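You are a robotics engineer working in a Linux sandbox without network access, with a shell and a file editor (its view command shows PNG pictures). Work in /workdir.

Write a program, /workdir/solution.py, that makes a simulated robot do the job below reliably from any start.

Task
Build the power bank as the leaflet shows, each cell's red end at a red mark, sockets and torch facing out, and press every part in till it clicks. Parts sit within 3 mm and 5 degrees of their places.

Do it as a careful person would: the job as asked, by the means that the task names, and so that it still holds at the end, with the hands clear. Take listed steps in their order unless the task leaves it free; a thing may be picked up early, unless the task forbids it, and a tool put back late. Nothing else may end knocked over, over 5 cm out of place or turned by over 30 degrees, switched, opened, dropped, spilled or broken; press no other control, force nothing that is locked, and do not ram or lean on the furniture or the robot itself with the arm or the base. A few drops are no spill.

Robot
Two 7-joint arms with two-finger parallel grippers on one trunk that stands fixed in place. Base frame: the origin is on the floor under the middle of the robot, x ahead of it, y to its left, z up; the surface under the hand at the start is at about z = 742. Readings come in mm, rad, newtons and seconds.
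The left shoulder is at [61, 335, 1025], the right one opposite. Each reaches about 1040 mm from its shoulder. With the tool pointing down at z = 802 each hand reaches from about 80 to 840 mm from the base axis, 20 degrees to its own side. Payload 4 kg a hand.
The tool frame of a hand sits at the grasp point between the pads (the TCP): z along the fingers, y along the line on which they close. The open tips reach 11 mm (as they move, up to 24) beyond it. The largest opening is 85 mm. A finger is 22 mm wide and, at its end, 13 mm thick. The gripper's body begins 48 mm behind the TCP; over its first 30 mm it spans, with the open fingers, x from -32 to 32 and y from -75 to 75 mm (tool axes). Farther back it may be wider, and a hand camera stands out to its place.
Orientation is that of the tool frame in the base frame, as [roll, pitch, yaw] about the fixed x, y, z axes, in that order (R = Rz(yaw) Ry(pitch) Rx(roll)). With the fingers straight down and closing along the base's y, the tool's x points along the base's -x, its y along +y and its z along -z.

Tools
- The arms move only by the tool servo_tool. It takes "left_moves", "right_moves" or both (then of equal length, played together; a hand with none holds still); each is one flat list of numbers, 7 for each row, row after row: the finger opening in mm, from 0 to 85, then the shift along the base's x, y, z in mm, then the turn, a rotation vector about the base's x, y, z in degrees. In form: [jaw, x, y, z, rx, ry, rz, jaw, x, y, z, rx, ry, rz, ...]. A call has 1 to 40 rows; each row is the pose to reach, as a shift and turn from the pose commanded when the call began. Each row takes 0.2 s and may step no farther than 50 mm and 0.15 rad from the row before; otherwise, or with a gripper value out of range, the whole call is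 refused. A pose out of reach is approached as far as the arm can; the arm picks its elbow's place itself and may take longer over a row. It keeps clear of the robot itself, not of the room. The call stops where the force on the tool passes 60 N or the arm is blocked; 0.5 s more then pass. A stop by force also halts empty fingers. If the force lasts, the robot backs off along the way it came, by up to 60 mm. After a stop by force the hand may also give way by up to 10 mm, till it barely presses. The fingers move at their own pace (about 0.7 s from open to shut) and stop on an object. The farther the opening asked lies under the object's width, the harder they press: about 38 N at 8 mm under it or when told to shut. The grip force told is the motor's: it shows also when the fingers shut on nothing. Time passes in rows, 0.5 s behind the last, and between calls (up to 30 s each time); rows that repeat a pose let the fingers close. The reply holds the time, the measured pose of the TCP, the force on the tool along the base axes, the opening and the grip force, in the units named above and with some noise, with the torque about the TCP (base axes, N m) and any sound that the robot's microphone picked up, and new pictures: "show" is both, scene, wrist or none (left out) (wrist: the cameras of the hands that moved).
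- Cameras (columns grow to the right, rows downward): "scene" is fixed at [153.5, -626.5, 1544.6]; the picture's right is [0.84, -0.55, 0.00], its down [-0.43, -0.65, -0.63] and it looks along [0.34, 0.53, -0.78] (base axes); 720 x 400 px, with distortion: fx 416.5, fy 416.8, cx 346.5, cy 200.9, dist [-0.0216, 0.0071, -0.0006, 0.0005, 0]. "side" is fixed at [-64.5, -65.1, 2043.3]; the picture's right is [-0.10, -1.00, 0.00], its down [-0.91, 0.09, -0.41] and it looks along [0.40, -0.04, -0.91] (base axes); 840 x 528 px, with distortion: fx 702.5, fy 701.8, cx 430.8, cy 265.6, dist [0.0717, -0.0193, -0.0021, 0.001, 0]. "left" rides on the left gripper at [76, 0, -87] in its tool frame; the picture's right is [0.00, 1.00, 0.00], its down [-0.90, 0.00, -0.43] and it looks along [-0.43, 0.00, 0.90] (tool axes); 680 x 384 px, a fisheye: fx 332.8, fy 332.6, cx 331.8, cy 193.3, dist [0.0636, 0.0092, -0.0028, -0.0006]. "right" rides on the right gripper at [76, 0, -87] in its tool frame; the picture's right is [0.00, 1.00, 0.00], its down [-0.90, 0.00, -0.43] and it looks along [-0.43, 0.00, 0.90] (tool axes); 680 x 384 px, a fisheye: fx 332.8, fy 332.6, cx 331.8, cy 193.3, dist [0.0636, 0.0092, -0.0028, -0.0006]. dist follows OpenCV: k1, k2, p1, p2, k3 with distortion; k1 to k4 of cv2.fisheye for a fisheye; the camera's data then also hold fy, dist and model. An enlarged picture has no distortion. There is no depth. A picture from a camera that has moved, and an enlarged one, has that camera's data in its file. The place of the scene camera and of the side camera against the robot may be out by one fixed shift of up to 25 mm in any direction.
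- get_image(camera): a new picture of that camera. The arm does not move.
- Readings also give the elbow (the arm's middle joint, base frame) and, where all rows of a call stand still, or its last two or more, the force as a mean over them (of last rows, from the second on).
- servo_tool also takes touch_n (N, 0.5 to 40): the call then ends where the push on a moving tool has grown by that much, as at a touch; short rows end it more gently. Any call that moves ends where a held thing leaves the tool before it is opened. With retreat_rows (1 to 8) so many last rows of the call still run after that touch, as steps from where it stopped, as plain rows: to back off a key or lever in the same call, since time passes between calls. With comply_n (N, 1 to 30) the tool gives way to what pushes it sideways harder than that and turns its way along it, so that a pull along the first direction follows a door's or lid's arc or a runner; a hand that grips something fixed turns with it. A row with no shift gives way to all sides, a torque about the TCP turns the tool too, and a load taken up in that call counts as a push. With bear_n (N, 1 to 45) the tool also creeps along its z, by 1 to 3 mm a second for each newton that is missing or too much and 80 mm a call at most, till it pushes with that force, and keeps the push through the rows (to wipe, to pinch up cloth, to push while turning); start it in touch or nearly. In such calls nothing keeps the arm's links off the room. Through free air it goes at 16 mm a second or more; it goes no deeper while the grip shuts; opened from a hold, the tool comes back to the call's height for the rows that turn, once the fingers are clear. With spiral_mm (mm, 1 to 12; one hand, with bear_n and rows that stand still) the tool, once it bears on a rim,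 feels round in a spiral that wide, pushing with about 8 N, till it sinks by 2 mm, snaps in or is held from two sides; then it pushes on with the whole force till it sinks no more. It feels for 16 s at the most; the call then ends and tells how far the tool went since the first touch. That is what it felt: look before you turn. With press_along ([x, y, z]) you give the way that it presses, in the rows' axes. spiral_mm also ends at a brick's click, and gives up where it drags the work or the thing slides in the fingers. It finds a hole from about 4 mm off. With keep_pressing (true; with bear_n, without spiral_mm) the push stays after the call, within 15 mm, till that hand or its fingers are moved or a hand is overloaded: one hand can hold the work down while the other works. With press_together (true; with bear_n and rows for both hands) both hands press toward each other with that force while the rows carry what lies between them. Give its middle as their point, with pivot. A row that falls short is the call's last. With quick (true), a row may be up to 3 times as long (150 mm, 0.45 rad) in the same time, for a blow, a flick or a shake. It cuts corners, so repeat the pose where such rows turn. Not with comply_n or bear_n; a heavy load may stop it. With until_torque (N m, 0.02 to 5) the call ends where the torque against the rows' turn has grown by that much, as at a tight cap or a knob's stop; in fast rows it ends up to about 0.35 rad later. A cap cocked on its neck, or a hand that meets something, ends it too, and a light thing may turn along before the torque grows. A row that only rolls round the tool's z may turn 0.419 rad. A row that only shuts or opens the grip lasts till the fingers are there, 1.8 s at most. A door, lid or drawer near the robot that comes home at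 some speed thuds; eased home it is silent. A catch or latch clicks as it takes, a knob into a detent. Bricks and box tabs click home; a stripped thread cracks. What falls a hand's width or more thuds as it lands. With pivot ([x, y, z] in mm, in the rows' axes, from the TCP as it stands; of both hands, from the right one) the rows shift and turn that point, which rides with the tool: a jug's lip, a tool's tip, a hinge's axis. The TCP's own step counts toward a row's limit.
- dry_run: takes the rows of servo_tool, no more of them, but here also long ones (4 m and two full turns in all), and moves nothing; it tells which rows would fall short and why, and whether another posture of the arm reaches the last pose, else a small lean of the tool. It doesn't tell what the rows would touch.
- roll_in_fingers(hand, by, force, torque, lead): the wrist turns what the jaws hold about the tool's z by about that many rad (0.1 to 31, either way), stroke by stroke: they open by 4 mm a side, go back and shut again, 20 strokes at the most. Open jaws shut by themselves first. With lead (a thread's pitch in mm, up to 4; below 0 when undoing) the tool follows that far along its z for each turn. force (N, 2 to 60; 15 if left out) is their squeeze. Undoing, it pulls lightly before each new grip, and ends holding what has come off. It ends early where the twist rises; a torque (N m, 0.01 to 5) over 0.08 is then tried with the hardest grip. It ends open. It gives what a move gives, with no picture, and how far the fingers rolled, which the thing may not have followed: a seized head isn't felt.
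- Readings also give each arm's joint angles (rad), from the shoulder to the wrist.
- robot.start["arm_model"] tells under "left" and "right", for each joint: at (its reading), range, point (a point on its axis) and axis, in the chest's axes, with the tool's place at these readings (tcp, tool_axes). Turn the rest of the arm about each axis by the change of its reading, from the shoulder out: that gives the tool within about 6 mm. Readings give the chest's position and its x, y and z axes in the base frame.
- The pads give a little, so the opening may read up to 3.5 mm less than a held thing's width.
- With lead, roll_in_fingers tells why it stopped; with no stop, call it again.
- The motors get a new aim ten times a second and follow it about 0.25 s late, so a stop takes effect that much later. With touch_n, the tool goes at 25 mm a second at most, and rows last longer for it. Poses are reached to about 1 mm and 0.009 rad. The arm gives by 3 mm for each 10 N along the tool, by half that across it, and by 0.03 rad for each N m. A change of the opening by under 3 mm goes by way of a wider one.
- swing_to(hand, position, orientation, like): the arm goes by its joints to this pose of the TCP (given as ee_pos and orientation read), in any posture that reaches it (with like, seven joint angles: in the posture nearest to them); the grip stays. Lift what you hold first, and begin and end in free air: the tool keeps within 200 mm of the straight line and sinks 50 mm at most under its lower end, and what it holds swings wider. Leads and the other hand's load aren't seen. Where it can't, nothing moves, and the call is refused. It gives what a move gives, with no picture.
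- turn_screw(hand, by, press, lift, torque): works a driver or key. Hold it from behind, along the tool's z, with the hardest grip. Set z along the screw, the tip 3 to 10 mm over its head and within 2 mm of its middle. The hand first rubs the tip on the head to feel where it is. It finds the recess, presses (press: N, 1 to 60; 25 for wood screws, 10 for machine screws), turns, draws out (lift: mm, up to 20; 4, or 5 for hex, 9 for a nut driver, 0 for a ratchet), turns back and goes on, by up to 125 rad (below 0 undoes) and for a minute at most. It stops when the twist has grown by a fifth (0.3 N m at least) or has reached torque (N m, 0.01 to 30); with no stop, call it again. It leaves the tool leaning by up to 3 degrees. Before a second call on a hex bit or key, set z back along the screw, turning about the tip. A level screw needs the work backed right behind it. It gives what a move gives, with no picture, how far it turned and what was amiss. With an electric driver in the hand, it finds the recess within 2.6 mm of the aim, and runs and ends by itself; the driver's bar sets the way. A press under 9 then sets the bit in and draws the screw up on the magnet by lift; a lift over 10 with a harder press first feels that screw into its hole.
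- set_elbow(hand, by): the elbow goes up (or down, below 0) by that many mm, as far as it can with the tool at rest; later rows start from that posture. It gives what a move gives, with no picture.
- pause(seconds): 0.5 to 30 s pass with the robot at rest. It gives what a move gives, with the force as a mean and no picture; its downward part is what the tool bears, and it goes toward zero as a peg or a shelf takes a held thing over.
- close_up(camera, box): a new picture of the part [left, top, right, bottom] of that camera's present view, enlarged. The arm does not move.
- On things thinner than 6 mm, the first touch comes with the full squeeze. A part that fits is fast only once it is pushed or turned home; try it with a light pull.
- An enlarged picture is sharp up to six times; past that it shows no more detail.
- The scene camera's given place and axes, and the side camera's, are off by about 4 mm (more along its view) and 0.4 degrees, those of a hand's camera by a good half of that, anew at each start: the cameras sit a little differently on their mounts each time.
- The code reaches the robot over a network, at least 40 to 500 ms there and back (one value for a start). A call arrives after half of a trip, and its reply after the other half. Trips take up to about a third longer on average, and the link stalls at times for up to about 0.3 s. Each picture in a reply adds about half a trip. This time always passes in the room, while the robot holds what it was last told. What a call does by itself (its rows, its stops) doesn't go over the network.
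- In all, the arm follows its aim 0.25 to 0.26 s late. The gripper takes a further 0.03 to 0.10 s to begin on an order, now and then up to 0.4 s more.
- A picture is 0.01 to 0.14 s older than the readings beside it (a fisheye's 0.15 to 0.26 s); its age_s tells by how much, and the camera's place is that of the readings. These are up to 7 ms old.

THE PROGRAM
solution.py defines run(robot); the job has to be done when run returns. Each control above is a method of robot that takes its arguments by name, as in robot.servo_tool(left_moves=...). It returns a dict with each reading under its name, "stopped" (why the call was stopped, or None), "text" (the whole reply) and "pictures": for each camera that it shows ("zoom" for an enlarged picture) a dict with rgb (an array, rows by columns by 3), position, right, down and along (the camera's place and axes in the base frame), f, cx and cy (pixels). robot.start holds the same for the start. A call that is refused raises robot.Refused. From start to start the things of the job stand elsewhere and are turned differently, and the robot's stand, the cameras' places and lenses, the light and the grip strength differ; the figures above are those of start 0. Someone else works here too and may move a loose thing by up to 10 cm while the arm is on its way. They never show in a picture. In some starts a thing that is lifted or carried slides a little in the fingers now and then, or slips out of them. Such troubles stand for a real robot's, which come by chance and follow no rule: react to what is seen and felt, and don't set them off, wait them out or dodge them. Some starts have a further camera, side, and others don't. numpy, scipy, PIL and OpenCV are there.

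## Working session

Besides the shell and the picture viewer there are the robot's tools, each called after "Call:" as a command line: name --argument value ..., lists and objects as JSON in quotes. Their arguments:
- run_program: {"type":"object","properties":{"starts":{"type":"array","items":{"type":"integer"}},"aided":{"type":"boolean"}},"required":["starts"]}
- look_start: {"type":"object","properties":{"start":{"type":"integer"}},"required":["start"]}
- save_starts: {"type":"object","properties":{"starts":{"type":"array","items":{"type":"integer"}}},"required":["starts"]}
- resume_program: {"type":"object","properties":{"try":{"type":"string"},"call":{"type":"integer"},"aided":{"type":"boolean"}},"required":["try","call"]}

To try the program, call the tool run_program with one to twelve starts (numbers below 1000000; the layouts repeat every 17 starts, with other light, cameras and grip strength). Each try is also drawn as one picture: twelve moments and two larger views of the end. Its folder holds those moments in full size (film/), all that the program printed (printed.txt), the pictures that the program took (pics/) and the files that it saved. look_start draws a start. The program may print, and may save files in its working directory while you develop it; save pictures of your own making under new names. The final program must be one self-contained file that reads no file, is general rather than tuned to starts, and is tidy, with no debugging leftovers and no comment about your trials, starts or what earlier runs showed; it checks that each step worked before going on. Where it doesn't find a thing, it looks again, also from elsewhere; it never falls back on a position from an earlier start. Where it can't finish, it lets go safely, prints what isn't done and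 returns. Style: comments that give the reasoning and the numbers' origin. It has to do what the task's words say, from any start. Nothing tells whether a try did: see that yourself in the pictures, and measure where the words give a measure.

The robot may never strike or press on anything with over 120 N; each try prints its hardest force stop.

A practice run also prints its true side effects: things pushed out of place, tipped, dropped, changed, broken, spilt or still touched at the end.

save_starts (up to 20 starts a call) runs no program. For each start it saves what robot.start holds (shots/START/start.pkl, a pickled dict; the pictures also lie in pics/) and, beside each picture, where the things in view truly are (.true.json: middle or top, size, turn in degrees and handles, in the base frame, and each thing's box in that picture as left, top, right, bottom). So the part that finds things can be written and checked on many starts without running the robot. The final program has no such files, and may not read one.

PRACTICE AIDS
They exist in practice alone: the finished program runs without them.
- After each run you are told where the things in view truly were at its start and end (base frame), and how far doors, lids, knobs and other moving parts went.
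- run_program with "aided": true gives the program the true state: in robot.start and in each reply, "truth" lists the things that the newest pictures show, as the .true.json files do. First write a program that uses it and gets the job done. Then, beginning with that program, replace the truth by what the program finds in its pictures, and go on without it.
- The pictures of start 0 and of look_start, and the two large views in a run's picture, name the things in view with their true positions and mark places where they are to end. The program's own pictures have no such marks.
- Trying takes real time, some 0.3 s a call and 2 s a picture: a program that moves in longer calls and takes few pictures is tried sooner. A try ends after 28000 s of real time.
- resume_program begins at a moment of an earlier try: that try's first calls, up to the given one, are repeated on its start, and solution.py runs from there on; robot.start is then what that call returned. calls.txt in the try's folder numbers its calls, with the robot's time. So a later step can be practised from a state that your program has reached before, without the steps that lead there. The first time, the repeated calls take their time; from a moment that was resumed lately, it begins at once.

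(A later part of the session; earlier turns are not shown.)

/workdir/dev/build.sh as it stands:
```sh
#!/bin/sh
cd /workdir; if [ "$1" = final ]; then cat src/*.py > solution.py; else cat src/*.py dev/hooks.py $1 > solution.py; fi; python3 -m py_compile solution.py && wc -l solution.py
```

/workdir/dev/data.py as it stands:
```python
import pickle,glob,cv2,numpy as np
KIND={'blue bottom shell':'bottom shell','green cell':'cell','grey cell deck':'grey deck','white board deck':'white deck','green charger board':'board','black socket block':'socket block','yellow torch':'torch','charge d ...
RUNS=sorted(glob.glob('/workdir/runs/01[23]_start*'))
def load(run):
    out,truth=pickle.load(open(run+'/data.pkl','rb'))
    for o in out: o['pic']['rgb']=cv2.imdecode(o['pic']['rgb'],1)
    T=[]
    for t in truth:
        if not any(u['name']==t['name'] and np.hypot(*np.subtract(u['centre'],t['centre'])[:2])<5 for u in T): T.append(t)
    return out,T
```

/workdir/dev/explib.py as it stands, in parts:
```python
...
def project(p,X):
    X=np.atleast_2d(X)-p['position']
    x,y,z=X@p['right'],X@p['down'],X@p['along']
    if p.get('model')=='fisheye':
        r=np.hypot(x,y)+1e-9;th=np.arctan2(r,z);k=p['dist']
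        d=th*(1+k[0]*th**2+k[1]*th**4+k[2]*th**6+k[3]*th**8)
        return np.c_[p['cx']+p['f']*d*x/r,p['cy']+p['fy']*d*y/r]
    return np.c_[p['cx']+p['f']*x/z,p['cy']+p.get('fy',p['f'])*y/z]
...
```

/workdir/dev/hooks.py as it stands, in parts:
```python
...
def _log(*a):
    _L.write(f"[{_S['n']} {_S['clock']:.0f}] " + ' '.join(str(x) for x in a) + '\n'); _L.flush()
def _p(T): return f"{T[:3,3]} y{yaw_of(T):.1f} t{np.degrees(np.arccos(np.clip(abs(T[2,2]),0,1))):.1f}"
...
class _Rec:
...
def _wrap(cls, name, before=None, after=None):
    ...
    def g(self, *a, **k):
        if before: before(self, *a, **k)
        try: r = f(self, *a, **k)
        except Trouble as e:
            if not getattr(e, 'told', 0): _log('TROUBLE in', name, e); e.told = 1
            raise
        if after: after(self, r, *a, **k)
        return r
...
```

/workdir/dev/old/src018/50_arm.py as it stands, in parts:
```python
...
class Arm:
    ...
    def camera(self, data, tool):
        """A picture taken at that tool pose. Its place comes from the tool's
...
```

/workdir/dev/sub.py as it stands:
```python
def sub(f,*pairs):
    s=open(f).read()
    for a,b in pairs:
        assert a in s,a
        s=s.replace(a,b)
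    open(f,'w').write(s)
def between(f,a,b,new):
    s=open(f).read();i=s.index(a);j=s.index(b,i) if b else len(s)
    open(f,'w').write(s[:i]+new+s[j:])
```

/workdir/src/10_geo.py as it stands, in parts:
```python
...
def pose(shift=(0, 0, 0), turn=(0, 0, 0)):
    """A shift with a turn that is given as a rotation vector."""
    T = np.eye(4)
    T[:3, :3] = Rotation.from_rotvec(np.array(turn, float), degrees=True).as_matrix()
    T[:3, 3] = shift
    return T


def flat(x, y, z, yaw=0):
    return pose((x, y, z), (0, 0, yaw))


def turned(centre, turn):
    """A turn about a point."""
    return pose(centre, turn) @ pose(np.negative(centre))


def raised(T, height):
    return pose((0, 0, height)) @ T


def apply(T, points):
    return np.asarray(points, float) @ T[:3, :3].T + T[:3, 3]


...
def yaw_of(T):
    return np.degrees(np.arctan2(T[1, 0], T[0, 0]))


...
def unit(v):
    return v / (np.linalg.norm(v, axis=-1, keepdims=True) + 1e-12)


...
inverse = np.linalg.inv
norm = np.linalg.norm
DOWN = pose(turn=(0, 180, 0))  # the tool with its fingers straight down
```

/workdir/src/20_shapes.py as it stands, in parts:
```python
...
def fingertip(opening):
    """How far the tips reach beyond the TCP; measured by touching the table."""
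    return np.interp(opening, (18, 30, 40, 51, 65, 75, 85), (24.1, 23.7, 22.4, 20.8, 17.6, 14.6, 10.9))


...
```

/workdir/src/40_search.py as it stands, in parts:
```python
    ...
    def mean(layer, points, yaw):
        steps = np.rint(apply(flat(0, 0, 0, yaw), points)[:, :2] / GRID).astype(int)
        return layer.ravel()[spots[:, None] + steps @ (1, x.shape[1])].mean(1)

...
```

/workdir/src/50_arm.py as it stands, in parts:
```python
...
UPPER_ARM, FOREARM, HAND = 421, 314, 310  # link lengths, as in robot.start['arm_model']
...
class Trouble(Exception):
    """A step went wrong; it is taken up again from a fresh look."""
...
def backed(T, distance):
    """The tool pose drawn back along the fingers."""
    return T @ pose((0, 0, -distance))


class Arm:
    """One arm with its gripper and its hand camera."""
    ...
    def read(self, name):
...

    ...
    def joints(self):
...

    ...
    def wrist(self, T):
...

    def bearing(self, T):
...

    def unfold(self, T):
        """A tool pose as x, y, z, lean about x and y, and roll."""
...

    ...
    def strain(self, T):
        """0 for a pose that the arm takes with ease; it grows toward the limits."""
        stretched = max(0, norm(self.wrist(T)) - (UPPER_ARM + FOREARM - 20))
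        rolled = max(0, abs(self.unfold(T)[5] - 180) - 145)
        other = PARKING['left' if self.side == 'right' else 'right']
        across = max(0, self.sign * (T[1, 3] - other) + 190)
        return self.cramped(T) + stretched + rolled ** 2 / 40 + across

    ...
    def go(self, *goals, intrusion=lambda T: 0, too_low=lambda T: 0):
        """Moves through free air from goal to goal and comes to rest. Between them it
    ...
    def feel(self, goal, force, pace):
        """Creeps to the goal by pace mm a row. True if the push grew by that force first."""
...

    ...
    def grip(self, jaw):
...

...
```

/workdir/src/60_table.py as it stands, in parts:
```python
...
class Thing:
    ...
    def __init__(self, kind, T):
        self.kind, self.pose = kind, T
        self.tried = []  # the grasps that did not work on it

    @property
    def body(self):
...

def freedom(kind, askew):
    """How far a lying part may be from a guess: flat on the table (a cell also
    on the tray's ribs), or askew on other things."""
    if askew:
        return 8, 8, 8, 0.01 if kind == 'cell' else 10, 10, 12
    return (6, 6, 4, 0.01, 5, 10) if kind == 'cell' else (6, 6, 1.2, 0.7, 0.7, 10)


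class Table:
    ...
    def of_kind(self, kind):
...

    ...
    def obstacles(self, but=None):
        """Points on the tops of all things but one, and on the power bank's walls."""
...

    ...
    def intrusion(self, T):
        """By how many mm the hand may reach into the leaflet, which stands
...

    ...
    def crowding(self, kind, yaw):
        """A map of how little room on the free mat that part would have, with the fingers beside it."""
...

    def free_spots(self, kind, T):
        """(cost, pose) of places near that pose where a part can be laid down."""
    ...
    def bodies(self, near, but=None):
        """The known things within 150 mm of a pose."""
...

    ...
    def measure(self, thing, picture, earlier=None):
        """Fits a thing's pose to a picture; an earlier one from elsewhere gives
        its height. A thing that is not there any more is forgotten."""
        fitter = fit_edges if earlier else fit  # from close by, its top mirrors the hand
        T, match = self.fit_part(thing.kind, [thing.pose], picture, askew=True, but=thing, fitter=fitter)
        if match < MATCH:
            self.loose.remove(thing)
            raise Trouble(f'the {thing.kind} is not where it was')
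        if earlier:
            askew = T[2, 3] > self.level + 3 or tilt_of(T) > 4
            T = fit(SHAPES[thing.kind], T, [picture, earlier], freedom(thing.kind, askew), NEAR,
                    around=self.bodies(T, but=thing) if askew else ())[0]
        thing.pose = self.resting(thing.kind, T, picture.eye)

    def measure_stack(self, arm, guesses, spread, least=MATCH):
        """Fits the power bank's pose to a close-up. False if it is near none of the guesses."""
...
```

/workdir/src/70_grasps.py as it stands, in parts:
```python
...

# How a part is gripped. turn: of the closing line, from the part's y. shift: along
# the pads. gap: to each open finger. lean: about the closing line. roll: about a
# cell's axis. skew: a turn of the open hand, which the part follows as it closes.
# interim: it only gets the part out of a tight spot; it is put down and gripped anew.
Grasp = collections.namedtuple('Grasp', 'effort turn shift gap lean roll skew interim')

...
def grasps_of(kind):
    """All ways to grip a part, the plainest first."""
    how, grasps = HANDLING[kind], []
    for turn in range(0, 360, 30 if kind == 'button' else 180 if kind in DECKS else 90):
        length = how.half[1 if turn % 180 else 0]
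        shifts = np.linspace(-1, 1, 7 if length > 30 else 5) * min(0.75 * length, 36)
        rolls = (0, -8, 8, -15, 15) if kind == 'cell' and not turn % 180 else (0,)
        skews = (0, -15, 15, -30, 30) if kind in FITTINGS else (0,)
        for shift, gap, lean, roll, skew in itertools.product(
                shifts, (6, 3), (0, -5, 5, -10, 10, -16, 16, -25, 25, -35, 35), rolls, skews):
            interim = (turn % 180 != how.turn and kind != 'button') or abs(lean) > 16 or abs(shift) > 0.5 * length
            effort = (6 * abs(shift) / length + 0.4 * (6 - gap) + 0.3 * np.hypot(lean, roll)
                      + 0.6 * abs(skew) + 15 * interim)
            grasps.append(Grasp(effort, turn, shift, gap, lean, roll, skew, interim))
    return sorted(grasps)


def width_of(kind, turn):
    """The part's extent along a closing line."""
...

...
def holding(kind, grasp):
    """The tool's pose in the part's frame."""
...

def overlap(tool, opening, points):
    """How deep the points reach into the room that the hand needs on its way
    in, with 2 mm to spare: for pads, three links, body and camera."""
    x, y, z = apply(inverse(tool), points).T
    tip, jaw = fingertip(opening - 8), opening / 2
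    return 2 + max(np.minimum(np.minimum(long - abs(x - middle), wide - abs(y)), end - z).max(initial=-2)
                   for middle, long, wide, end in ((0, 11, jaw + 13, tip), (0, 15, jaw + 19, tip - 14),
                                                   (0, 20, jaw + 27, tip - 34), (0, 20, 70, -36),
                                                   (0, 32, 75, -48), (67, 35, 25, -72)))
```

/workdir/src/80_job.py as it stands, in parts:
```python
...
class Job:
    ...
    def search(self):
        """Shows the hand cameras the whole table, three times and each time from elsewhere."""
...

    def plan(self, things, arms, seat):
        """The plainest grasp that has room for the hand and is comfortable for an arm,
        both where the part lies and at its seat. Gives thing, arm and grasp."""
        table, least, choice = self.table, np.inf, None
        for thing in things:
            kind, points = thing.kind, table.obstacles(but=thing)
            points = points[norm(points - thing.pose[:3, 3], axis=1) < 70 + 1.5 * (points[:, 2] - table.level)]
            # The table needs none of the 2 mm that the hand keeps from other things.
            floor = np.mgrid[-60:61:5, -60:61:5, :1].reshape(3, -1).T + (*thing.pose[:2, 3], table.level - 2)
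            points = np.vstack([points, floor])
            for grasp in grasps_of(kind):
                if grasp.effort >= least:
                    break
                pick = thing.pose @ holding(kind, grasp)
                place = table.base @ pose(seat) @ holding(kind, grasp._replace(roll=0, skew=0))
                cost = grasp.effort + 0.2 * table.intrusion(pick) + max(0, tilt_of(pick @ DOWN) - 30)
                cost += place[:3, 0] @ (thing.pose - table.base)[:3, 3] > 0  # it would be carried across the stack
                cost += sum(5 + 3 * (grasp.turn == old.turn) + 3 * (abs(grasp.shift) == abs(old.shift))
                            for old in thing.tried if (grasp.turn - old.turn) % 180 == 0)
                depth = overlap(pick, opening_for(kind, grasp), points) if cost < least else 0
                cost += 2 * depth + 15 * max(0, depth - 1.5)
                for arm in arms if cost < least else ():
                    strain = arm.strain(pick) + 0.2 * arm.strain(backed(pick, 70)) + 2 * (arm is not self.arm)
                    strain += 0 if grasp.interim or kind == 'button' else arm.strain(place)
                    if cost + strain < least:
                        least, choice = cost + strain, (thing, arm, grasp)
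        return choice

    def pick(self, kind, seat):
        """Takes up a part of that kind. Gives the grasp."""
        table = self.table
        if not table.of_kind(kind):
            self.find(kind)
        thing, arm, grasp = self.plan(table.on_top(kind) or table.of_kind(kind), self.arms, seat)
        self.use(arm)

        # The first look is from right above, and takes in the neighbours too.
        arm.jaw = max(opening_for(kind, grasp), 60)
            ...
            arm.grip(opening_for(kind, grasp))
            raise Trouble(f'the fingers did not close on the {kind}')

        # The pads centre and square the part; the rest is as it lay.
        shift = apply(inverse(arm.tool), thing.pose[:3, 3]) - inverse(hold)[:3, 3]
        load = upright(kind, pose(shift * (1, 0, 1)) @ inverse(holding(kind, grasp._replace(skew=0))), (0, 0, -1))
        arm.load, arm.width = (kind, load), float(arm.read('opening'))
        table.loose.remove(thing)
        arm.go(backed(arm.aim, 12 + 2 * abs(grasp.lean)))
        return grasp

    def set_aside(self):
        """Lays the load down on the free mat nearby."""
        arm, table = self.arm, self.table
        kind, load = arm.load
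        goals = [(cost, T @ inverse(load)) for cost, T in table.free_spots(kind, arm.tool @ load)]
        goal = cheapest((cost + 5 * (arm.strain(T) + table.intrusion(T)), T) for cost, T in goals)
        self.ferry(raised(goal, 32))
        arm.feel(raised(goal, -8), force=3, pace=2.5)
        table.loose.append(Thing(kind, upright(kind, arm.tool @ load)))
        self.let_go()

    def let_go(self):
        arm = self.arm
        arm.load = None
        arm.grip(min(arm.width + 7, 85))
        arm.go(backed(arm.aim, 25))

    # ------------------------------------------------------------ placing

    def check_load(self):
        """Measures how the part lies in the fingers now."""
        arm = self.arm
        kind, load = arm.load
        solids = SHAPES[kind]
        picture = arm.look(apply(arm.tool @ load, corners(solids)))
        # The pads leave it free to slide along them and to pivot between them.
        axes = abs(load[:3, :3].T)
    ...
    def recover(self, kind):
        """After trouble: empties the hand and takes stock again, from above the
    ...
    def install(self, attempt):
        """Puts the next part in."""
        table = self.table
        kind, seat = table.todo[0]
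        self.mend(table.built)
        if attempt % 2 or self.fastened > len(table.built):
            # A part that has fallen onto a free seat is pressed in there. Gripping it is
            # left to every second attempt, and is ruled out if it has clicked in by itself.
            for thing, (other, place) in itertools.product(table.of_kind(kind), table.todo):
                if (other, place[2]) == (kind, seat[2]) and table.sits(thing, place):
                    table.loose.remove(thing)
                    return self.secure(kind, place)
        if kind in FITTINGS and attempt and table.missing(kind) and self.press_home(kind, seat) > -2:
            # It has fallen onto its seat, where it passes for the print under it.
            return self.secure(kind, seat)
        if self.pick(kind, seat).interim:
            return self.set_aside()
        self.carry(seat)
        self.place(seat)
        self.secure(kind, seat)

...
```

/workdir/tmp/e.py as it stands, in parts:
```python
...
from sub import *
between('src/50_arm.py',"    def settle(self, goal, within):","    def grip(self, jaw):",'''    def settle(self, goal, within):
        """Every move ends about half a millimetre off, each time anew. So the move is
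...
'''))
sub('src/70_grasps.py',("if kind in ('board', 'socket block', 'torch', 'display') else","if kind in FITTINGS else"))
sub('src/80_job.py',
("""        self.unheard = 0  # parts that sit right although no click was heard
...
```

View /workdir/tmp/a.png

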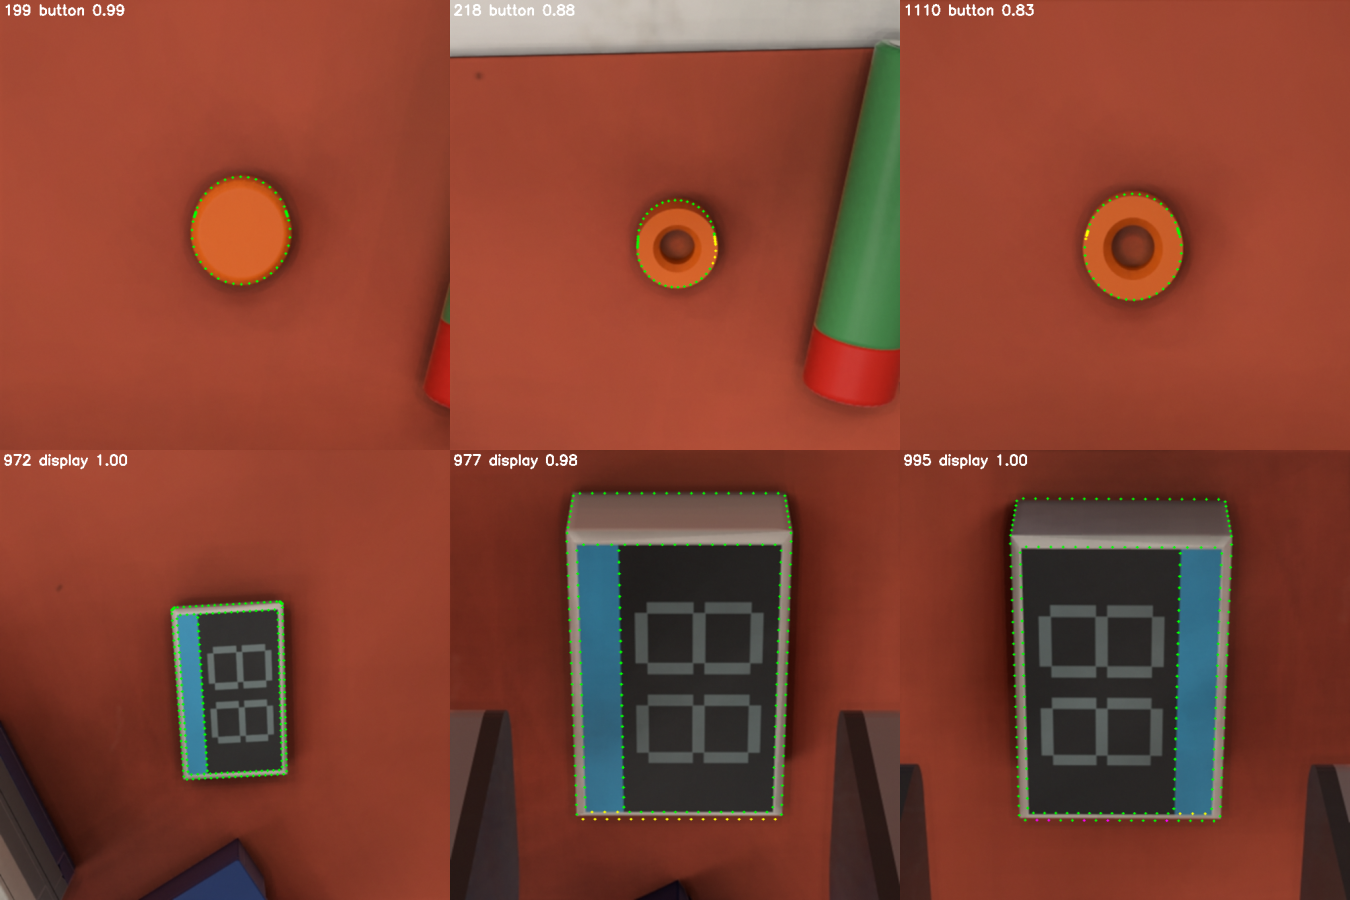

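```bash
cd /workdir; python3 - <<'E'
import glob,re,collections
c=collections.Counter();runs=0;per=collections.Counter()
for f in sorted(glob.glob('runs/*/trace.txt')):
    r=int(f.split('/')[1][:3])
    t=open(f).read()
    if 'DROP' in t or 'FORCED' in t or 'forced' in t: continue
    kind=None;n=0
    for l in t.splitlines():
        m=re.search(r'===== ([a-z ]+) \(',l)
        if m: kind=m.group(1)
        m=re.search(r'PUT ([a-z ]+) \[',l)
        if m: kind=m.group(1)
        if 'TROUBLE' in l and 'slipped' in l: c[kind]+=1;n+=1;per[r]+=1
    runs+=1
print(runs,c,sorted(per.items()))
E
cat dev/drops.py | head -40; cat dev/exp7.py; cat dev/lib.py
```

```text
135 Counter({'cell': 53, 'board': 7, 'display': 6, 'button': 4, 'top shell': 2, 'grey deck': 1, 'white deck': 1}) [(16, 3), (17, 8), (18, 6), (19, 1), (22, 9), (25, 2), (26, 3), (27, 6), (28, 6), (29, 5), (32, 3), (33, 10), (35, 12)]


# forced drops, to practise the recovery
import zlib as _z
_D = dict(armed=False, n=0)
def _arm_drop(s, seat, chance):
    _D['armed'] = _D['on'] and _D['rng'].random() < chance * (2 if s.arm.load[0] not in ('cell',) + DECKS else 1)
_wrap(Job, 'carry', lambda s, seat: _arm_drop(s, seat, .14))
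_wrap(Job, 'place', lambda s, seat: _arm_drop(s, seat, .08))
_call = Arm.call
def _dcall(s, control, **k):
    if 'rng' not in _D:
        seed = _z.crc32(s.robot.start['pictures']['scene']['rgb'].tobytes()) % 9973; _D['rng'] = np.random.default_rng(seed); _D['on'] = _D['rng'].random() < DROP_SHARE; _log('drops', _D['on'])
    key = f'{s.side}_moves'
    if control == 'servo_tool' and _D['armed'] and s.load and len(k[key]) > 7 * 8:
        _D['armed'] = False; rows = np.reshape(k[key], (-1, 7)); i = _D['rng'].integers(3, len(rows) - 2)
        rows = np.vstack([rows, rows[-1:], rows[-1:], rows[-1:], rows[-1:]])[:min(i + 7, 40)]; rows[i:i + 2, 0] = min(s.width + 14, 85)
        _log('DROP', s.load[0], 'row', i, 'at', (s.aim[:3, 3] + rows[min(i + 1, len(rows) - 1), 1:4]).round()); k[key] = rows.ravel().tolist()
        _call(s, control, **k); _call(s, control, **{key: [0.] * 14}); s.reply['stopped'] = 'dropped'; return
    _call(s, control, **k)
Arm.call = _dcall
DROP_SHARE = 0.5


# practise: decks lost above or near their seat
import zlib as _z
_E = dict(done=set())
_place = Job.place
def _pl(s, seat):
    kind = s.arm.load[0]
    if 'seed' not in _E: _E['seed'] = _z.crc32(s.arm.robot.start['pictures']['scene']['rgb'].tobytes()); _log('seed', _E['seed'])
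    if (kind in DECKS or kind == 'cell' and len(s.table.built) == 3 + 5 * (_E['seed'] % 2)) and kind not in _E['done']:
        _E['done'].add(kind); g = np.random.default_rng([_E['seed'], len(kind), ord(kind[0])])
        h = 10 + 12 * g.random(); off = (g.normal(0, 1, 3) * (9, 6, 6)) * (g.random() < .5 and kind != 'cell')
        T = s.seated(seat); T = pose((s.table.base[:3, :3] @ (off[0], off[1], 0))) @ turned(T[:3, 3], (0, 0, off[2])) @ T
        s.travel(raised(T, 24)); s.arm.go(raised(T, max(h, 16 * (kind == 'cell'), 19 * off.any()))); _log('DROP', kind, h, off)
        s.arm.load = None; s.arm.grip(min(s.arm.width + 14, 85))
        raise Trouble(f'the {kind} was dropped for practice')
    return _place(s, seat)
Job.place = _pl
import sys,glob,os
sys.path[:0]=['/workdir/dev']
from data import *
np.set_printoptions(precision=2,suppress=True,linewidth=170)
for _f in sorted(glob.glob('/workdir/src/*.py')): exec(compile(open(_f).read(),_f,'exec'))
def truepose(t):
    k=KIND[t['name']]
    return k,flat(t['centre'][0],t['centre'][1],t['centre'][2]-9.2 if k=='cell' else t['foot_top_z'][0],t['yaw'])
X0=np.array([[0,-.902,-.431,75.75],[1,0,0,0],[0,-.431,.902,-87.1],[0,0,0,1]]);X0[:3,:3]=Rotation.from_matrix(X0[:3,:3]).as_matrix()
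def pic(o,mount=X0):
    p=Picture(o['pic'],o['tool']@mount,[(gripper(o['jaw']),o['tool'])],1);p.tool=o['tool'];return p
def overlay(p,bodies,reach=1.2,scale=1):
    im=np.ascontiguousarray(p.data['rgb'].copy());im=cv2.resize(im,None,fx=scale,fy=scale)
    P,A,F,C=p.edges(*bodies[0],reach,bodies[1:])
    for u,f,c in zip((p.project(P)+.5)*scale-.5,F,C):
        col=(0,255,0) if c>.3 and abs(f)<.3 else (255,255,0) if c>.3 and abs(f)<.6 else (255,0,255) if c>.3 else (0,255,255)
        cv2.circle(im,(int(u[0]*8),int(u[1]*8)),12,col,-1,cv2.LINE_AA,3)
    return im
def mont(ims,cols,out='tmp/a.png',size=None):
    if size: ims=[cv2.resize(i,(size,int(size*i.shape[0]/i.shape[1])),interpolation=cv2.INTER_AREA) for i in ims]
    h=max(i.shape[0] for i in ims);w=max(i.shape[1] for i in ims)
    im=np.zeros((h*((len(ims)+cols-1)//cols),w*cols,3),np.uint8)
    for k,i in enumerate(ims): im[h*(k//cols):h*(k//cols)+i.shape[0],w*(k%cols):w*(k%cols)+i.shape[1]]=i
    cv2.imwrite(out,im[...,::-1])
```

```bash
cd /workdir; cat dev/sub.py; python3 - <<'E'
import sys; sys.path[:0]=['dev']
from sub import *
between('src/60_table.py','    def free_spots(self, kind, T):','    # ------------------------------------------------------------ seeing','''    def free_spots(self, kind, T):
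        """(cost, pose) of places where a part can be laid down: for each turn, the best
        in each 60 mm square of the table. The nearer to that pose, the cheaper."""
        spots, squares = [], (self.x // 60 * 100 + self.y // 60).ravel()
        for turn in range(-60, 61, 30):
            yaw = yaw_of(T) + turn
            cost = np.hypot(self.x - T[0, 3], self.y - T[1, 3]) + abs(turn) / 2 + 10 * self.crowding(kind, yaw)
            order = np.argsort(cost, axis=None)
            firsts = order[np.sort(np.unique(squares[order], return_index=True)[1])]
            spots += [(cost.flat[i], flat(self.x.flat[i], self.y.flat[i], self.level, yaw)) for i in firsts[:50]]
        return spots

''')
E
sed -n '/def free_spots/,/seeing/p' src/60_table.py
```

```text
def sub(f,*pairs):
    s=open(f).read()
    for a,b in pairs:
        assert a in s,a
        s=s.replace(a,b)
    open(f,'w').write(s)
def between(f,a,b,new):
    s=open(f).read();i=s.index(a);j=s.index(b,i) if b else len(s)
    open(f,'w').write(s[:i]+new+s[j:])
    def free_spots(self, kind, T):
        """(cost, pose) of places where a part can be laid down: for each turn, the best
        in each 60 mm square of the table. The nearer to that pose, the cheaper."""
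        spots, squares = [], (self.x // 60 * 100 + self.y // 60).ravel()
        for turn in range(-60, 61, 30):
            yaw = yaw_of(T) + turn
            cost = np.hypot(self.x - T[0, 3], self.y - T[1, 3]) + abs(turn) / 2 + 10 * self.crowding(kind, yaw)
            order = np.argsort(cost, axis=None)
            firsts = order[np.sort(np.unique(squares[order], return_index=True)[1])]
            spots += [(cost.flat[i], flat(self.x.flat[i], self.y.flat[i], self.level, yaw)) for i in firsts[:50]]
        return spots

    # ------------------------------------------------------------ seeing
```

```bash
cd /workdir; ls shots | head -30 | tr '\n' ' '; python3 - <<'E'
import pickle,glob,numpy as np
np.set_printoptions(precision=2,suppress=True,linewidth=170)
s=pickle.load(open(sorted(glob.glob('shots/*/start.pkl'))[0],'rb'))
for side in('right','left'):
  for k,v in s['arm_model'][side].items(): print(side,k,np.array(v).tolist())
E
```

```text
0 1 10 11 12 13 14 15 16 181 185 2 3 4 5 6 7 8 9 right at [0.68661, 0.6456, 1.33413, 1.59698, -0.63478, 1.40726, -2.43107]
right range [[-3.05433, 3.05433], [-2.19911, 2.19911], [-3.05433, 3.05433], [0.03491, 2.53073], [-3.05433, 3.05433], [-2.04204, 2.04204], [-3.05433, 3.05433]]
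right point [[60.0, -330.0, -128.4], [63.4, -334.2, 0.0], [165.4, -258.8, 168.0], [266.1, -174.3, 332.3], [425.1, -304.0, 294.9], [504.5, -372.0, 277.7], [504.7, -371.9, 110.2]]
right axis [[0.0, 0.0, 1.0], [-0.6339, 0.7734, 0.0], [-0.4654, -0.3814, -0.7987], [0.4518, 0.6736, -0.5849], [-0.7487, 0.6429, 0.1619], [0.6515, 0.7587, 0.0004], [-0.0009, 0.0003, 1.0]]
right slides [False, False, False, False, False, False, False]
right tcp [504.9, -371.9, -31.8]
right tool_axes [[-1.0, -0.0009, -0.0009], [-0.0009, 1.0, -0.0003], [0.0009, -0.0003, -1.0]]
left at [0.28274, 0.61854, -0.44087, 1.02817, 0.25028, 1.54235, 2.48413]
left range [[-3.05433, 3.05433], [-2.19911, 2.19911], [-3.05433, 3.05433], [0.03491, 2.53073], [-3.05433, 3.05433], [-2.04204, 2.04204], [-3.05433, 3.05433]]
left point [[60.0, 330.0, -128.4], [61.5, 335.2, 0.0], [180.4, 307.2, 171.4], [293.9, 268.3, 344.4], [455.1, 136.1, 340.0], [538.8, 71.3, 337.0], [538.7, 71.1, 169.6]]
left axis [[0.0, 0.0, -1.0], [0.279, 0.9603, 0.0], [0.5569, -0.1618, 0.8147], [0.5862, 0.7714, -0.2475], [0.7915, -0.6106, -0.0284], [0.6108, 0.7918, 0.0], [0.0, 0.0, -1.0]]
left slides [False, False, False, False, False, False, False]
left tcp [538.7, 71.1, 27.5]
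left tool_axes [[-1.0, -0.0004, 0.0], [-0.0004, 1.0, 0.0], [0.0, 0.0, -1.0]]
```

```bash
cd /workdir; cat > dev/ik.py <<'E'
import sys;sys.path[:0]=['/workdir/dev']
from lib import *
import types
st=pickle.load(open('shots/0/start.pkl','rb'));robot=types.SimpleNamespace(start=st,Refused=Exception)
def wrist_joints(arm,T):
    w=arm.wrist(T);s=norm(w);a=np.arccos(np.clip((421**2+s*s-314**2)/(2*421*s),-1,1))
    side=unit(np.cross((0,0,1),w));up=np.cross(unit(w),side);e=421*(unit(w)*np.cos(a)+up*np.sin(a));f=unit(w-e);h=T[:3,2]
    n=unit(np.cross(f,h));q6=np.degrees(np.arccos(f@h));q5=np.degrees(np.arctan2(np.cross(side,n)@f,side@n))
    q7=np.degrees(np.arctan2(np.cross(n,T[:3,1])@h,n@T[:3,1]))
    return np.array([s,q5,q6,(-q7)%360])
if __name__=='__main__':
  arm=Arm(robot,'right')
  for xy in ((350,-150),(450,-150),(450,-300),(550,-100)):
    for yaw in range(0,360,45):
        V=flat(*xy,770,yaw)@DOWN
        print(xy,yaw,round(arm.unfold(V)[5]),*[wrist_joints(arm,V@turned((0,0,24),(0,l,0))).round().astype(int) for l in (-10,0,33,66)], 'cam z',round(apply(V@turned((0,0,24),(0,66,0)),(76,0,-87))[2]))
E
python3 dev/ik.py
```

```text
(350, -150) 0 327 [298 -52   8 270] [345   0  20 327] [503  13  65 347] [636  16 106 348] cam z 861
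(350, -150) 45 12 [289  55   3  69] [345   0  20  12] [520  -5  69   5] [658  -6 112   5] cam z 861
(350, -150) 90 57 [317  39  15 104] [345   0  20  57] [465 -23  58  20] [585 -28  94  15] cam z 861
(350, -150) 135 102 [361  21  26 131] [345   0  20 102] [350 -57  38  18] [431 -54  68   3] cam z 861
(350, -150) 180 147 [394   8  34 159] [345   0  20 147] [ 212 -135   42  341] [ 234 -104   70  309] cam z 861
(350, -150) 225 192 [401  -3  36 188] [345   0  20 192] [167 164  60  14] [162 115 110  83] cam z 861
(350, -150) 270 237 [378 -15  31 216] [345   0  20 237] [286  88  33 357] [342  74  61  15] cam z 861
(350, -150) 315 282 [337 -30  20 244] [345   0  20 282] [419  35  49 337] [523  38  82 346] cam z 861
(450, -150) 0 335 [380 -18  16 313] [432   0  31 335] [597  10  80 347] [730  19 134 340] cam z 861
(450, -150) 45 20 [377  15  14  37] [432   0  31  20] [603  -8  81  10] [737 -18 143  19] cam z 861
(450, -150) 90 65 [410  22  26  92] [432   0  31  65] [532 -26  64  30] [640 -35 101  25] cam z 861
(450, -150) 135 110 [454  15  38 128] [432   0  31 110] [405 -58  40  32] [458 -65  70   9] cam z 861
(450, -150) 180 155 [484   5  46 161] [432   0  31 155] [ 275 -139   33  359] [ 247 -123   87  322] cam z 861
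(450, -150) 225 200 [486  -4  47 194] [432   0  31 200] [264 149  35   3] [225 130  98  40] cam z 861
(450, -150) 270 245 [459 -13  40 227] [432   0  31 245] [386  66  37 330] [429  71  67 356] cam z 861
(450, -150) 315 290 [415 -21  28 263] [432   0  31 290] [518  29  61 329] [620  38  96 335] cam z 861
(450, -300) 0 355 [334  -8   8 347] [392   0  26 355] [569   2  76 358] [707   3 126 357] cam z 861
(450, -300) 45 40 [349  30  15  75] [392   0  26  40] [540 -16  70  18] [667 -22 111  18] cam z 861
(450, -300) 90 85 [390  22  27 114] [392   0  26  85] [443 -39  50  29] [534 -44  82  17] cam z 861
(450, -300) 135 130 [430  11  38 145] [392   0  26 130] [305 -96  32   8] [335 -87  64 342] cam z 861
(450, -300) 180 175 [449   1  42 177] [392   0  26 175] [ 207 -173   48  357] [ 168 -142  145  318] cam z 861
(450, -300) 225 220 [437  -9  39 208] [392   0  26 220] [275 116  33   1] [287 101  68  31] cam z 861
(450, -300) 270 265 [400 -20  30 239] [392   0  26 265] [414  47  45 331] [493  51  75 347] cam z 861
(450, -300) 315 310 [357 -29  17 275] [392   0  26 310] [524  20  66 338] [645  27 105 340] cam z 861
(550, -100) 0 334 [491 -10  29 323] [543   0  45 334] [708  11 103 341] [838  25 143 333] cam z 861
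(550, -100) 45 19 [488   8  28  28] [543   0  45  19] [714  -8 106  14] [846 -20 144  21] cam z 861
(550, -100) 90 64 [520  15  39  82] [543   0  45  64] [640 -25  80  40] [740 -49 126  54] cam z 861
(550, -100) 135 109 [564  11  52 122] [543   0  45 109] [510 -49  47  52] [544 -67  74  25] cam z 861
(550, -100) 180 154 [595   4  62 159] [543   0  45 154] [ 384 -117   22   28] [ 329 -132   77  346] cam z 861
(550, -100) 225 199 [597  -3  62 196] [543   0  45 199] [373 133  21 339] [307 143  84  15] cam z 861
(550, -100) 270 244 [570 -11  54 232] [543   0  45 244] [489  54  42 309] [512  74  70 340] cam z 861
(550, -100) 315 289 [526 -15  41 272] [543   0  45 289] [624  27  75 318] [717  46 113 315] cam z 861
```

```bash
cd /workdir; python3 - <<'E'
import sys; sys.path[:0]=['dev']
from sub import *
sub('src/50_arm.py',("""        across = max(0, self.sign * (T[1, 3] - other) + 190)
""","""        across = max(0, *(self.sign * (y - other) + 190 for y in (T[1, 3], backed(T, HAND)[1, 3])))
"""))
sub('src/70_grasps.py',
("""# interim: it only gets the part out of a tight spot; it is put down and gripped anew.
""","""# interim: it only gets the part to a better spot; it is put down and gripped anew.
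"""),
("""DETOUR_PLACEHOLDER""" if 0 else """# How a part is gripped. turn:""","""REGRIP = 15  # the effort of putting a part down and gripping it anew, in mm of an arm's strain

# How a part is gripped. turn:"""),
("0.6 * abs(skew) + 15 * interim)","0.6 * abs(skew) + REGRIP * interim)"),
("""    in, with 2 mm to spare: for pads, three links, body and camera.\"\"\"""","""    in, with 2 mm to spare: for pads, four links, body and camera.\"\"\""""),
("""(0, 20, jaw + 27, tip - 34), (0, 20, 70, -36),
                                                   (0, 32, 75, -48), (67, 35, 25, -72)))""",
"""(0, 20, jaw + 27, tip - 34), (0, 20, jaw + 40, tip - 42),
                                                   (0, 20, 70, -36), (0, 32, 75, -48), (67, 35, 25, -72)))"""),
("""def overlap(tool, opening, points):""",'''# The button is turned over in two goes, each by the difference of these leans. That
# is well past the 61 degrees at which it topples from its face onto its edge.
PINCH_LEANS = -10, 66


def pinching(lean, height):
    """The tool's pose over a spot, with the button's middle at that height between the tips.
    It is held 5 mm toward the corner of the pads that dips at the greater lean."""
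    return raised(DOWN, height) @ pose(turn=(0, lean, 0)) @ pose((5, 0, -fingertip(width_of('button', 0))))


def overlap(tool, opening, points):'''))
sub('src/60_table.py',
("""        self.tried = []  # the grasps that did not work on it
""","""        self.tried = []  # the grasps that did not work on it
        self.upturned = False
"""),
("""def freedom(kind, askew):""",'''def shows_hole(picture, T):
    """Whether the button lies hole up; its middle is then about half as bright as its rim."""
    rings = [[apply(T @ flat(0, 0, 8, turn), (radius, 0, 0)) for turn in range(0, 360, 20)] for radius in (1.5, 5.8)]
    middle, rim = picture.read(picture.rgb, picture.project(rings)).mean((1, 2))
    return middle < 0.75 * rim


def freedom(kind, askew):'''),
("""                    around=self.bodies(T, but=thing) if askew else ())[0]
        thing.pose""","""                    around=self.bodies(T, but=thing) if askew else ())[0]
        elif thing.kind == 'button':
            thing.upturned = shows_hole(picture, T)
        thing.pose"""))
sub('src/80_job.py',
("""    def plan(self, things, arms, seat):
        \"\"\"The plainest grasp that has room for the hand and is comfortable for an arm,
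        both where the part lies and at its seat. Gives thing, arm and grasp.\"\"\"
        table, least, choice = self.table, np.inf, None
""",'''    def least_strain(self, kind, *poses):
        """How hard it is for the better arm to hold a part at all these poses in one plain grasp."""
        holds = [holding(kind, grasp) for grasp in itertools.takewhile(lambda g: g.effort < 0.1, grasps_of(kind))]
        return min(sum(arm.strain(T @ hold) for T in poses) for arm in self.arms for hold in holds)

    def plan(self, things, arms, seat):
        """The plainest grasp that has room for the hand and is comfortable for an arm, both where
        the part lies and at its seat; else an interim one. Gives thing, arm and grasp."""
        table, least, choice = self.table, np.inf, None
        unavoidable = self.least_strain(things[0].kind, table.base @ pose(seat))
'''),
("""                    strain += 0 if grasp.interim or kind == 'button' else arm.strain(place)
                    if cost + strain < least:
                        least, choice = cost + strain, (thing, arm, grasp)
""","""                    onward = unavoidable if grasp.interim else arm.strain(place)
                    total = cost + strain + min(onward, unavoidable + REGRIP)
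                    if total < least:
                        interim = grasp.interim or onward > unavoidable + REGRIP
                        least, choice = total, (thing, arm, grasp._replace(interim=interim))
"""),
('''        """Takes up a part of that kind. Gives the grasp."""''','''        """Takes up a part of that kind. Gives the thing and the grasp."""'''),
("""        arm.go(backed(arm.aim, 12 + 2 * abs(grasp.lean)))
        return grasp
""","""        arm.go(backed(arm.aim, 12 + 2 * abs(grasp.lean)))
        return thing, grasp
"""),
('''    def set_aside(self):
        """Lays the load down on the free mat nearby."""
        arm, table = self.arm, self.table
        kind, load = arm.load
        goals = [(cost, T @ inverse(load)) for cost, T in table.free_spots(kind, arm.tool @ load)]
''','''    def set_aside(self, bother=lambda T: 0):
        """Lays the load down on the free mat nearby. bother: how hard the next step is from a pose."""
        arm, table = self.arm, self.table
        kind, load = arm.load
        goals = [(cost + 10 * bother(T), T @ inverse(load)) for cost, T in table.free_spots(kind, arm.tool @ load)]
'''),
('''    # ------------------------------------------------------------ placing
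''','''    def turn_over(self):
        """Lays the held button on the mat, tips it onto its edge and then onto its other face."""
        arm, table = self.arm, self.table
        points, width = table.obstacles(), arm.width

        def facing(T):  # so that the hand leans toward the other arm, where the roll's range allows it
            return flat(*T[:2, 3], table.level, arm.bearing(T) + 70 * arm.sign)

        def bother(T):
            tools = [facing(T) @ pinching(lean, 0) for lean in PINCH_LEANS]
            return sum(arm.strain(tool) + table.intrusion(tool) + 3 * overlap(tool, 85, points) for tool in tools)

        self.set_aside(bother)
        spot = facing(table.loose[-1].pose)
        for height in (4, 5.5):  # on its edge, it is gripped a little under its middle
            start, end = spot @ pinching(PINCH_LEANS[0], height), spot @ pinching(PINCH_LEANS[1], 8)
            arm.jaw = width + 8
            arm.go(raised(start, 20))
            arm.feel(start, force=3, pace=2)
            arm.grip(0)
            if abs(arm.read('opening') - width) > 2:
                arm.grip(width + 8)
                raise Trouble('the button got away while it was turned over')
            try:
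                arm.go(raised(start, 12), raised(end, 10))
                arm.feel(raised(end, -6), force=1.5, pace=0.8)
            finally:
                arm.grip(width + 4)
            arm.go(raised(arm.aim, 20))
        arm.go(raised(start, 20))

    # ------------------------------------------------------------ placing
'''),
("""        if self.pick(kind, seat).interim:
            return self.set_aside()
""","""        thing, grasp = self.pick(kind, seat)
        if thing.upturned:
            return self.turn_over()
        if grasp.interim:
            return self.set_aside(lambda T: self.least_strain(kind, T, table.base @ pose(seat)))
"""))
E
cat > dev/exp8.py <<'E'


# practise: turning the button over, again and again
_sh = shows_hole
def shows_hole(picture, T):
    rings = [[apply(T @ flat(0, 0, 8, turn), (radius, 0, 0)) for turn in range(0, 360, 20)] for radius in (1.5, 5.8)]
    m, r = picture.read(picture.rgb, picture.project(rings)).mean((1, 2)); _log('HOLE', round(m / r, 2), picture.data.get('call')); print('hole', round(m / r, 2))
    return _sh(picture, T)
_wrap(Job, 'turn_over', lambda s: _log('turn_over'))
_wrap(Arm, 'grip', after=lambda s, r, jaw: _log('      q', s.side, s.joints.round(), _p(s.tool)))
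def _build(job):
    table = job.table
    for i in range(4):
        try:
            if i == 2: job.arms.reverse()
            both = job.arms; thing = table.of_kind('button')
            _plan = job.plan; job.plan = lambda things, arms, seat: _plan(things, both[:1] if things and both[0].strain(things[0].pose @ DOWN @ flat(0,0,0,180)) < 60 and len(arms) > 1 else arms, seat)
            try: job.pick('button', (-30, 0, 64))
            finally: del job.plan
            job.turn_over(); _log('stock', [(t.kind, _p(t.pose)) for t in table.of_kind('button')])
        except Trouble as e:
            print('trouble', e); job.recover('button')
    job.pick('button', (-30, 0, 64))
Job.build = _build
E
dev/build.sh dev/exp8.py; awk 'length>120' src/*.py
```

```text
1833 solution.py
```

Call:
run_program --starts '[265,262]'

```text
start 265: the program ran to its end; ended at 529 s after 249 calls; force stops 0; side effects: none; picture: runs/036_start265/film.png
truly, at the start (base frame, mm): blue bottom shell middle [326.0, 0.0, 751.0], turned -94.0 degrees; green cell middle [228.0, 314.0, 751.0], turned 91.0 degrees; green cell middle [330.0, 260.0, 755.0], turned 90.0 degrees; green cell middle [402.0, 286.0, 755.0], turned 84.0 degrees; green cell middle [491.0, 230.0, 751.0], turned -39.0 degrees; grey cell deck middle [407.0, 3.0, 756.0], turned -89.0 degrees; green cell middle [241.0, 18.0, 751.0], turned -10.0 degrees; green cell middle [305.0, 96.0, 751.0], turned 155.0 degrees; green cell middle [380.0, 170.0, 755.0], turned -90.0 degrees; green cell middle [430.0, 170.0, 755.0], turned 90.0 degrees; white board deck middle [538.0, 49.0, 751.0], turned -91.0 degrees; green charger board middle [315.0, -257.0, 747.0], turned 138.0 degrees; black socket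 block middle [462.0, -392.0, 745.0], turned 125.0 degrees; yellow torch middle [299.0, -144.0, 748.0], turned 17.0 degrees; charge display middle [299.0, -342.0, 747.0], turned -137.0 degrees; blue top shell middle [512.0, -184.0, 752.0], turned -102.0 degrees
truly, at the end (base frame, mm): blue bottom shell middle [326.0, 0.0, 751.0], turned -94.0 degrees; green cell middle [228.0, 314.0, 751.0], turned 91.0 degrees; green cell middle [330.0, 260.0, 755.0], turned 90.0 degrees; green cell middle [402.0, 286.0, 755.0], turned 84.0 degrees; green cell middle [491.0, 230.0, 751.0], turned -39.0 degrees; grey cell deck middle [407.0, 3.0, 756.0], turned -89.0 degrees; green cell middle [241.0, 18.0, 751.0], turned -10.0 degrees; green cell middle [305.0, 96.0, 751.0], turned 155.0 degrees; green cell middle [380.0, 170.0, 755.0], turned -90.0 degrees; green cell middle [430.0, 170.0, 755.0], turned 90.0 degrees; white board deck middle [538.0, 49.0, 751.0], turned -91.0 degrees; green charger board middle [315.0, -257.0, 747.0], turned 138.0 degrees; black socket block middle [462.0, -392.0, 745.0], turned 125.0 degrees; yellow torch middle [299.0, -144.0, 748.0], turned 17.0 degrees; charge display middle [299.0, -342.0, 747.0], turned -137.0 degrees; blue top shell middle [512.0, -184.0, 752.0], turned -102.0 degrees
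hole 1.01
hole 0.65
hole 1.0
trouble the left arm did not reach its goal
Stopped, as the left arm did not reach its goal. Not put in: cell, cell, cell, cell, grey deck, cell, cell, cell, cell, white deck, board, socket block, torch, display, top shell, button
Again, as the left arm did not reach its goal
Again, as the left arm did not reach its goal
Again, as the left arm did not reach its goal

start 262: the program ran to its end; ended at 415 s after 246 calls; force stops 0; side effects: none; picture: runs/036_start262/film.png
truly, at the start (base frame, mm): blue bottom shell middle [320.0, -58.0, 751.0], turned -94.0 degrees; green cell middle [253.0, 221.0, 751.0], turned -48.0 degrees; green cell middle [393.0, 235.0, 755.0], turned 86.0 degrees; green cell middle [443.0, 232.0, 755.0], turned 86.0 degrees; green cell middle [461.0, 188.0, 755.0], turned -7.0 degrees; grey cell deck middle [405.0, -165.0, 756.0], turned 85.0 degrees; green cell middle [225.0, -58.0, 751.0], turned 134.0 degrees; green cell middle [371.0, 165.0, 757.0], turned -52.0 degrees; green cell middle [334.0, 64.0, 751.0], turned 0.0 degrees; green cell middle [519.0, 84.0, 751.0], turned -170.0 degrees; white board deck middle [521.0, -76.0, 751.0], turned -97.0 degrees; green charger board middle [378.0, -305.0, 747.0], turned -154.0 degrees; black socket block middle [302.0, -428.0, 745.0], turned 116.0 degrees; yellow torch middle [392.0, -43.0, 748.0], turned 104.0 degrees; charge display middle [315.0, -218.0, 747.0], turned 157.0 degrees; blue top shell middle [505.0, -298.0, 752.0], turned -95.0 degrees
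truly, at the end (base frame, mm): blue bottom shell middle [320.0, -58.0, 751.0], turned -94.0 degrees; green cell middle [253.0, 221.0, 751.0], turned -48.0 degrees; green cell middle [393.0, 235.0, 755.0], turned 86.0 degrees; green cell middle [443.0, 232.0, 755.0], turned 86.0 degrees; green cell middle [461.0, 188.0, 755.0], turned -7.0 degrees; grey cell deck middle [405.0, -167.0, 756.0], turned 85.0 degrees; green cell middle [225.0, -58.0, 751.0], turned 134.0 degrees; green cell middle [371.0, 165.0, 757.0], turned -52.0 degrees; green cell middle [334.0, 64.0, 751.0], turned 0.0 degrees; green cell middle [519.0, 84.0, 751.0], turned -170.0 degrees; white board deck middle [521.0, -76.0, 751.0], turned -97.0 degrees; green charger board middle [378.0, -305.0, 747.0], turned -154.0 degrees; black socket block middle [302.0, -428.0, 745.0], turned 116.0 degrees; yellow torch middle [392.0, -43.0, 748.0], turned 104.0 degrees; charge display middle [315.0, -218.0, 747.0], turned 157.0 degrees; blue top shell middle [505.0, -298.0, 752.0], turned -95.0 degrees
hole 1.0
trouble the button is not where it was
hole 1.19
trouble the fingers did not close on the button
trouble the button is not where it was
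hole 1.11
Stopped, as the fingers met something beside the button. Not put in: cell, cell, cell, cell, grey deck, cell, cell, cell, cell, white deck, board, socket block, torch, display, top shell, button
```

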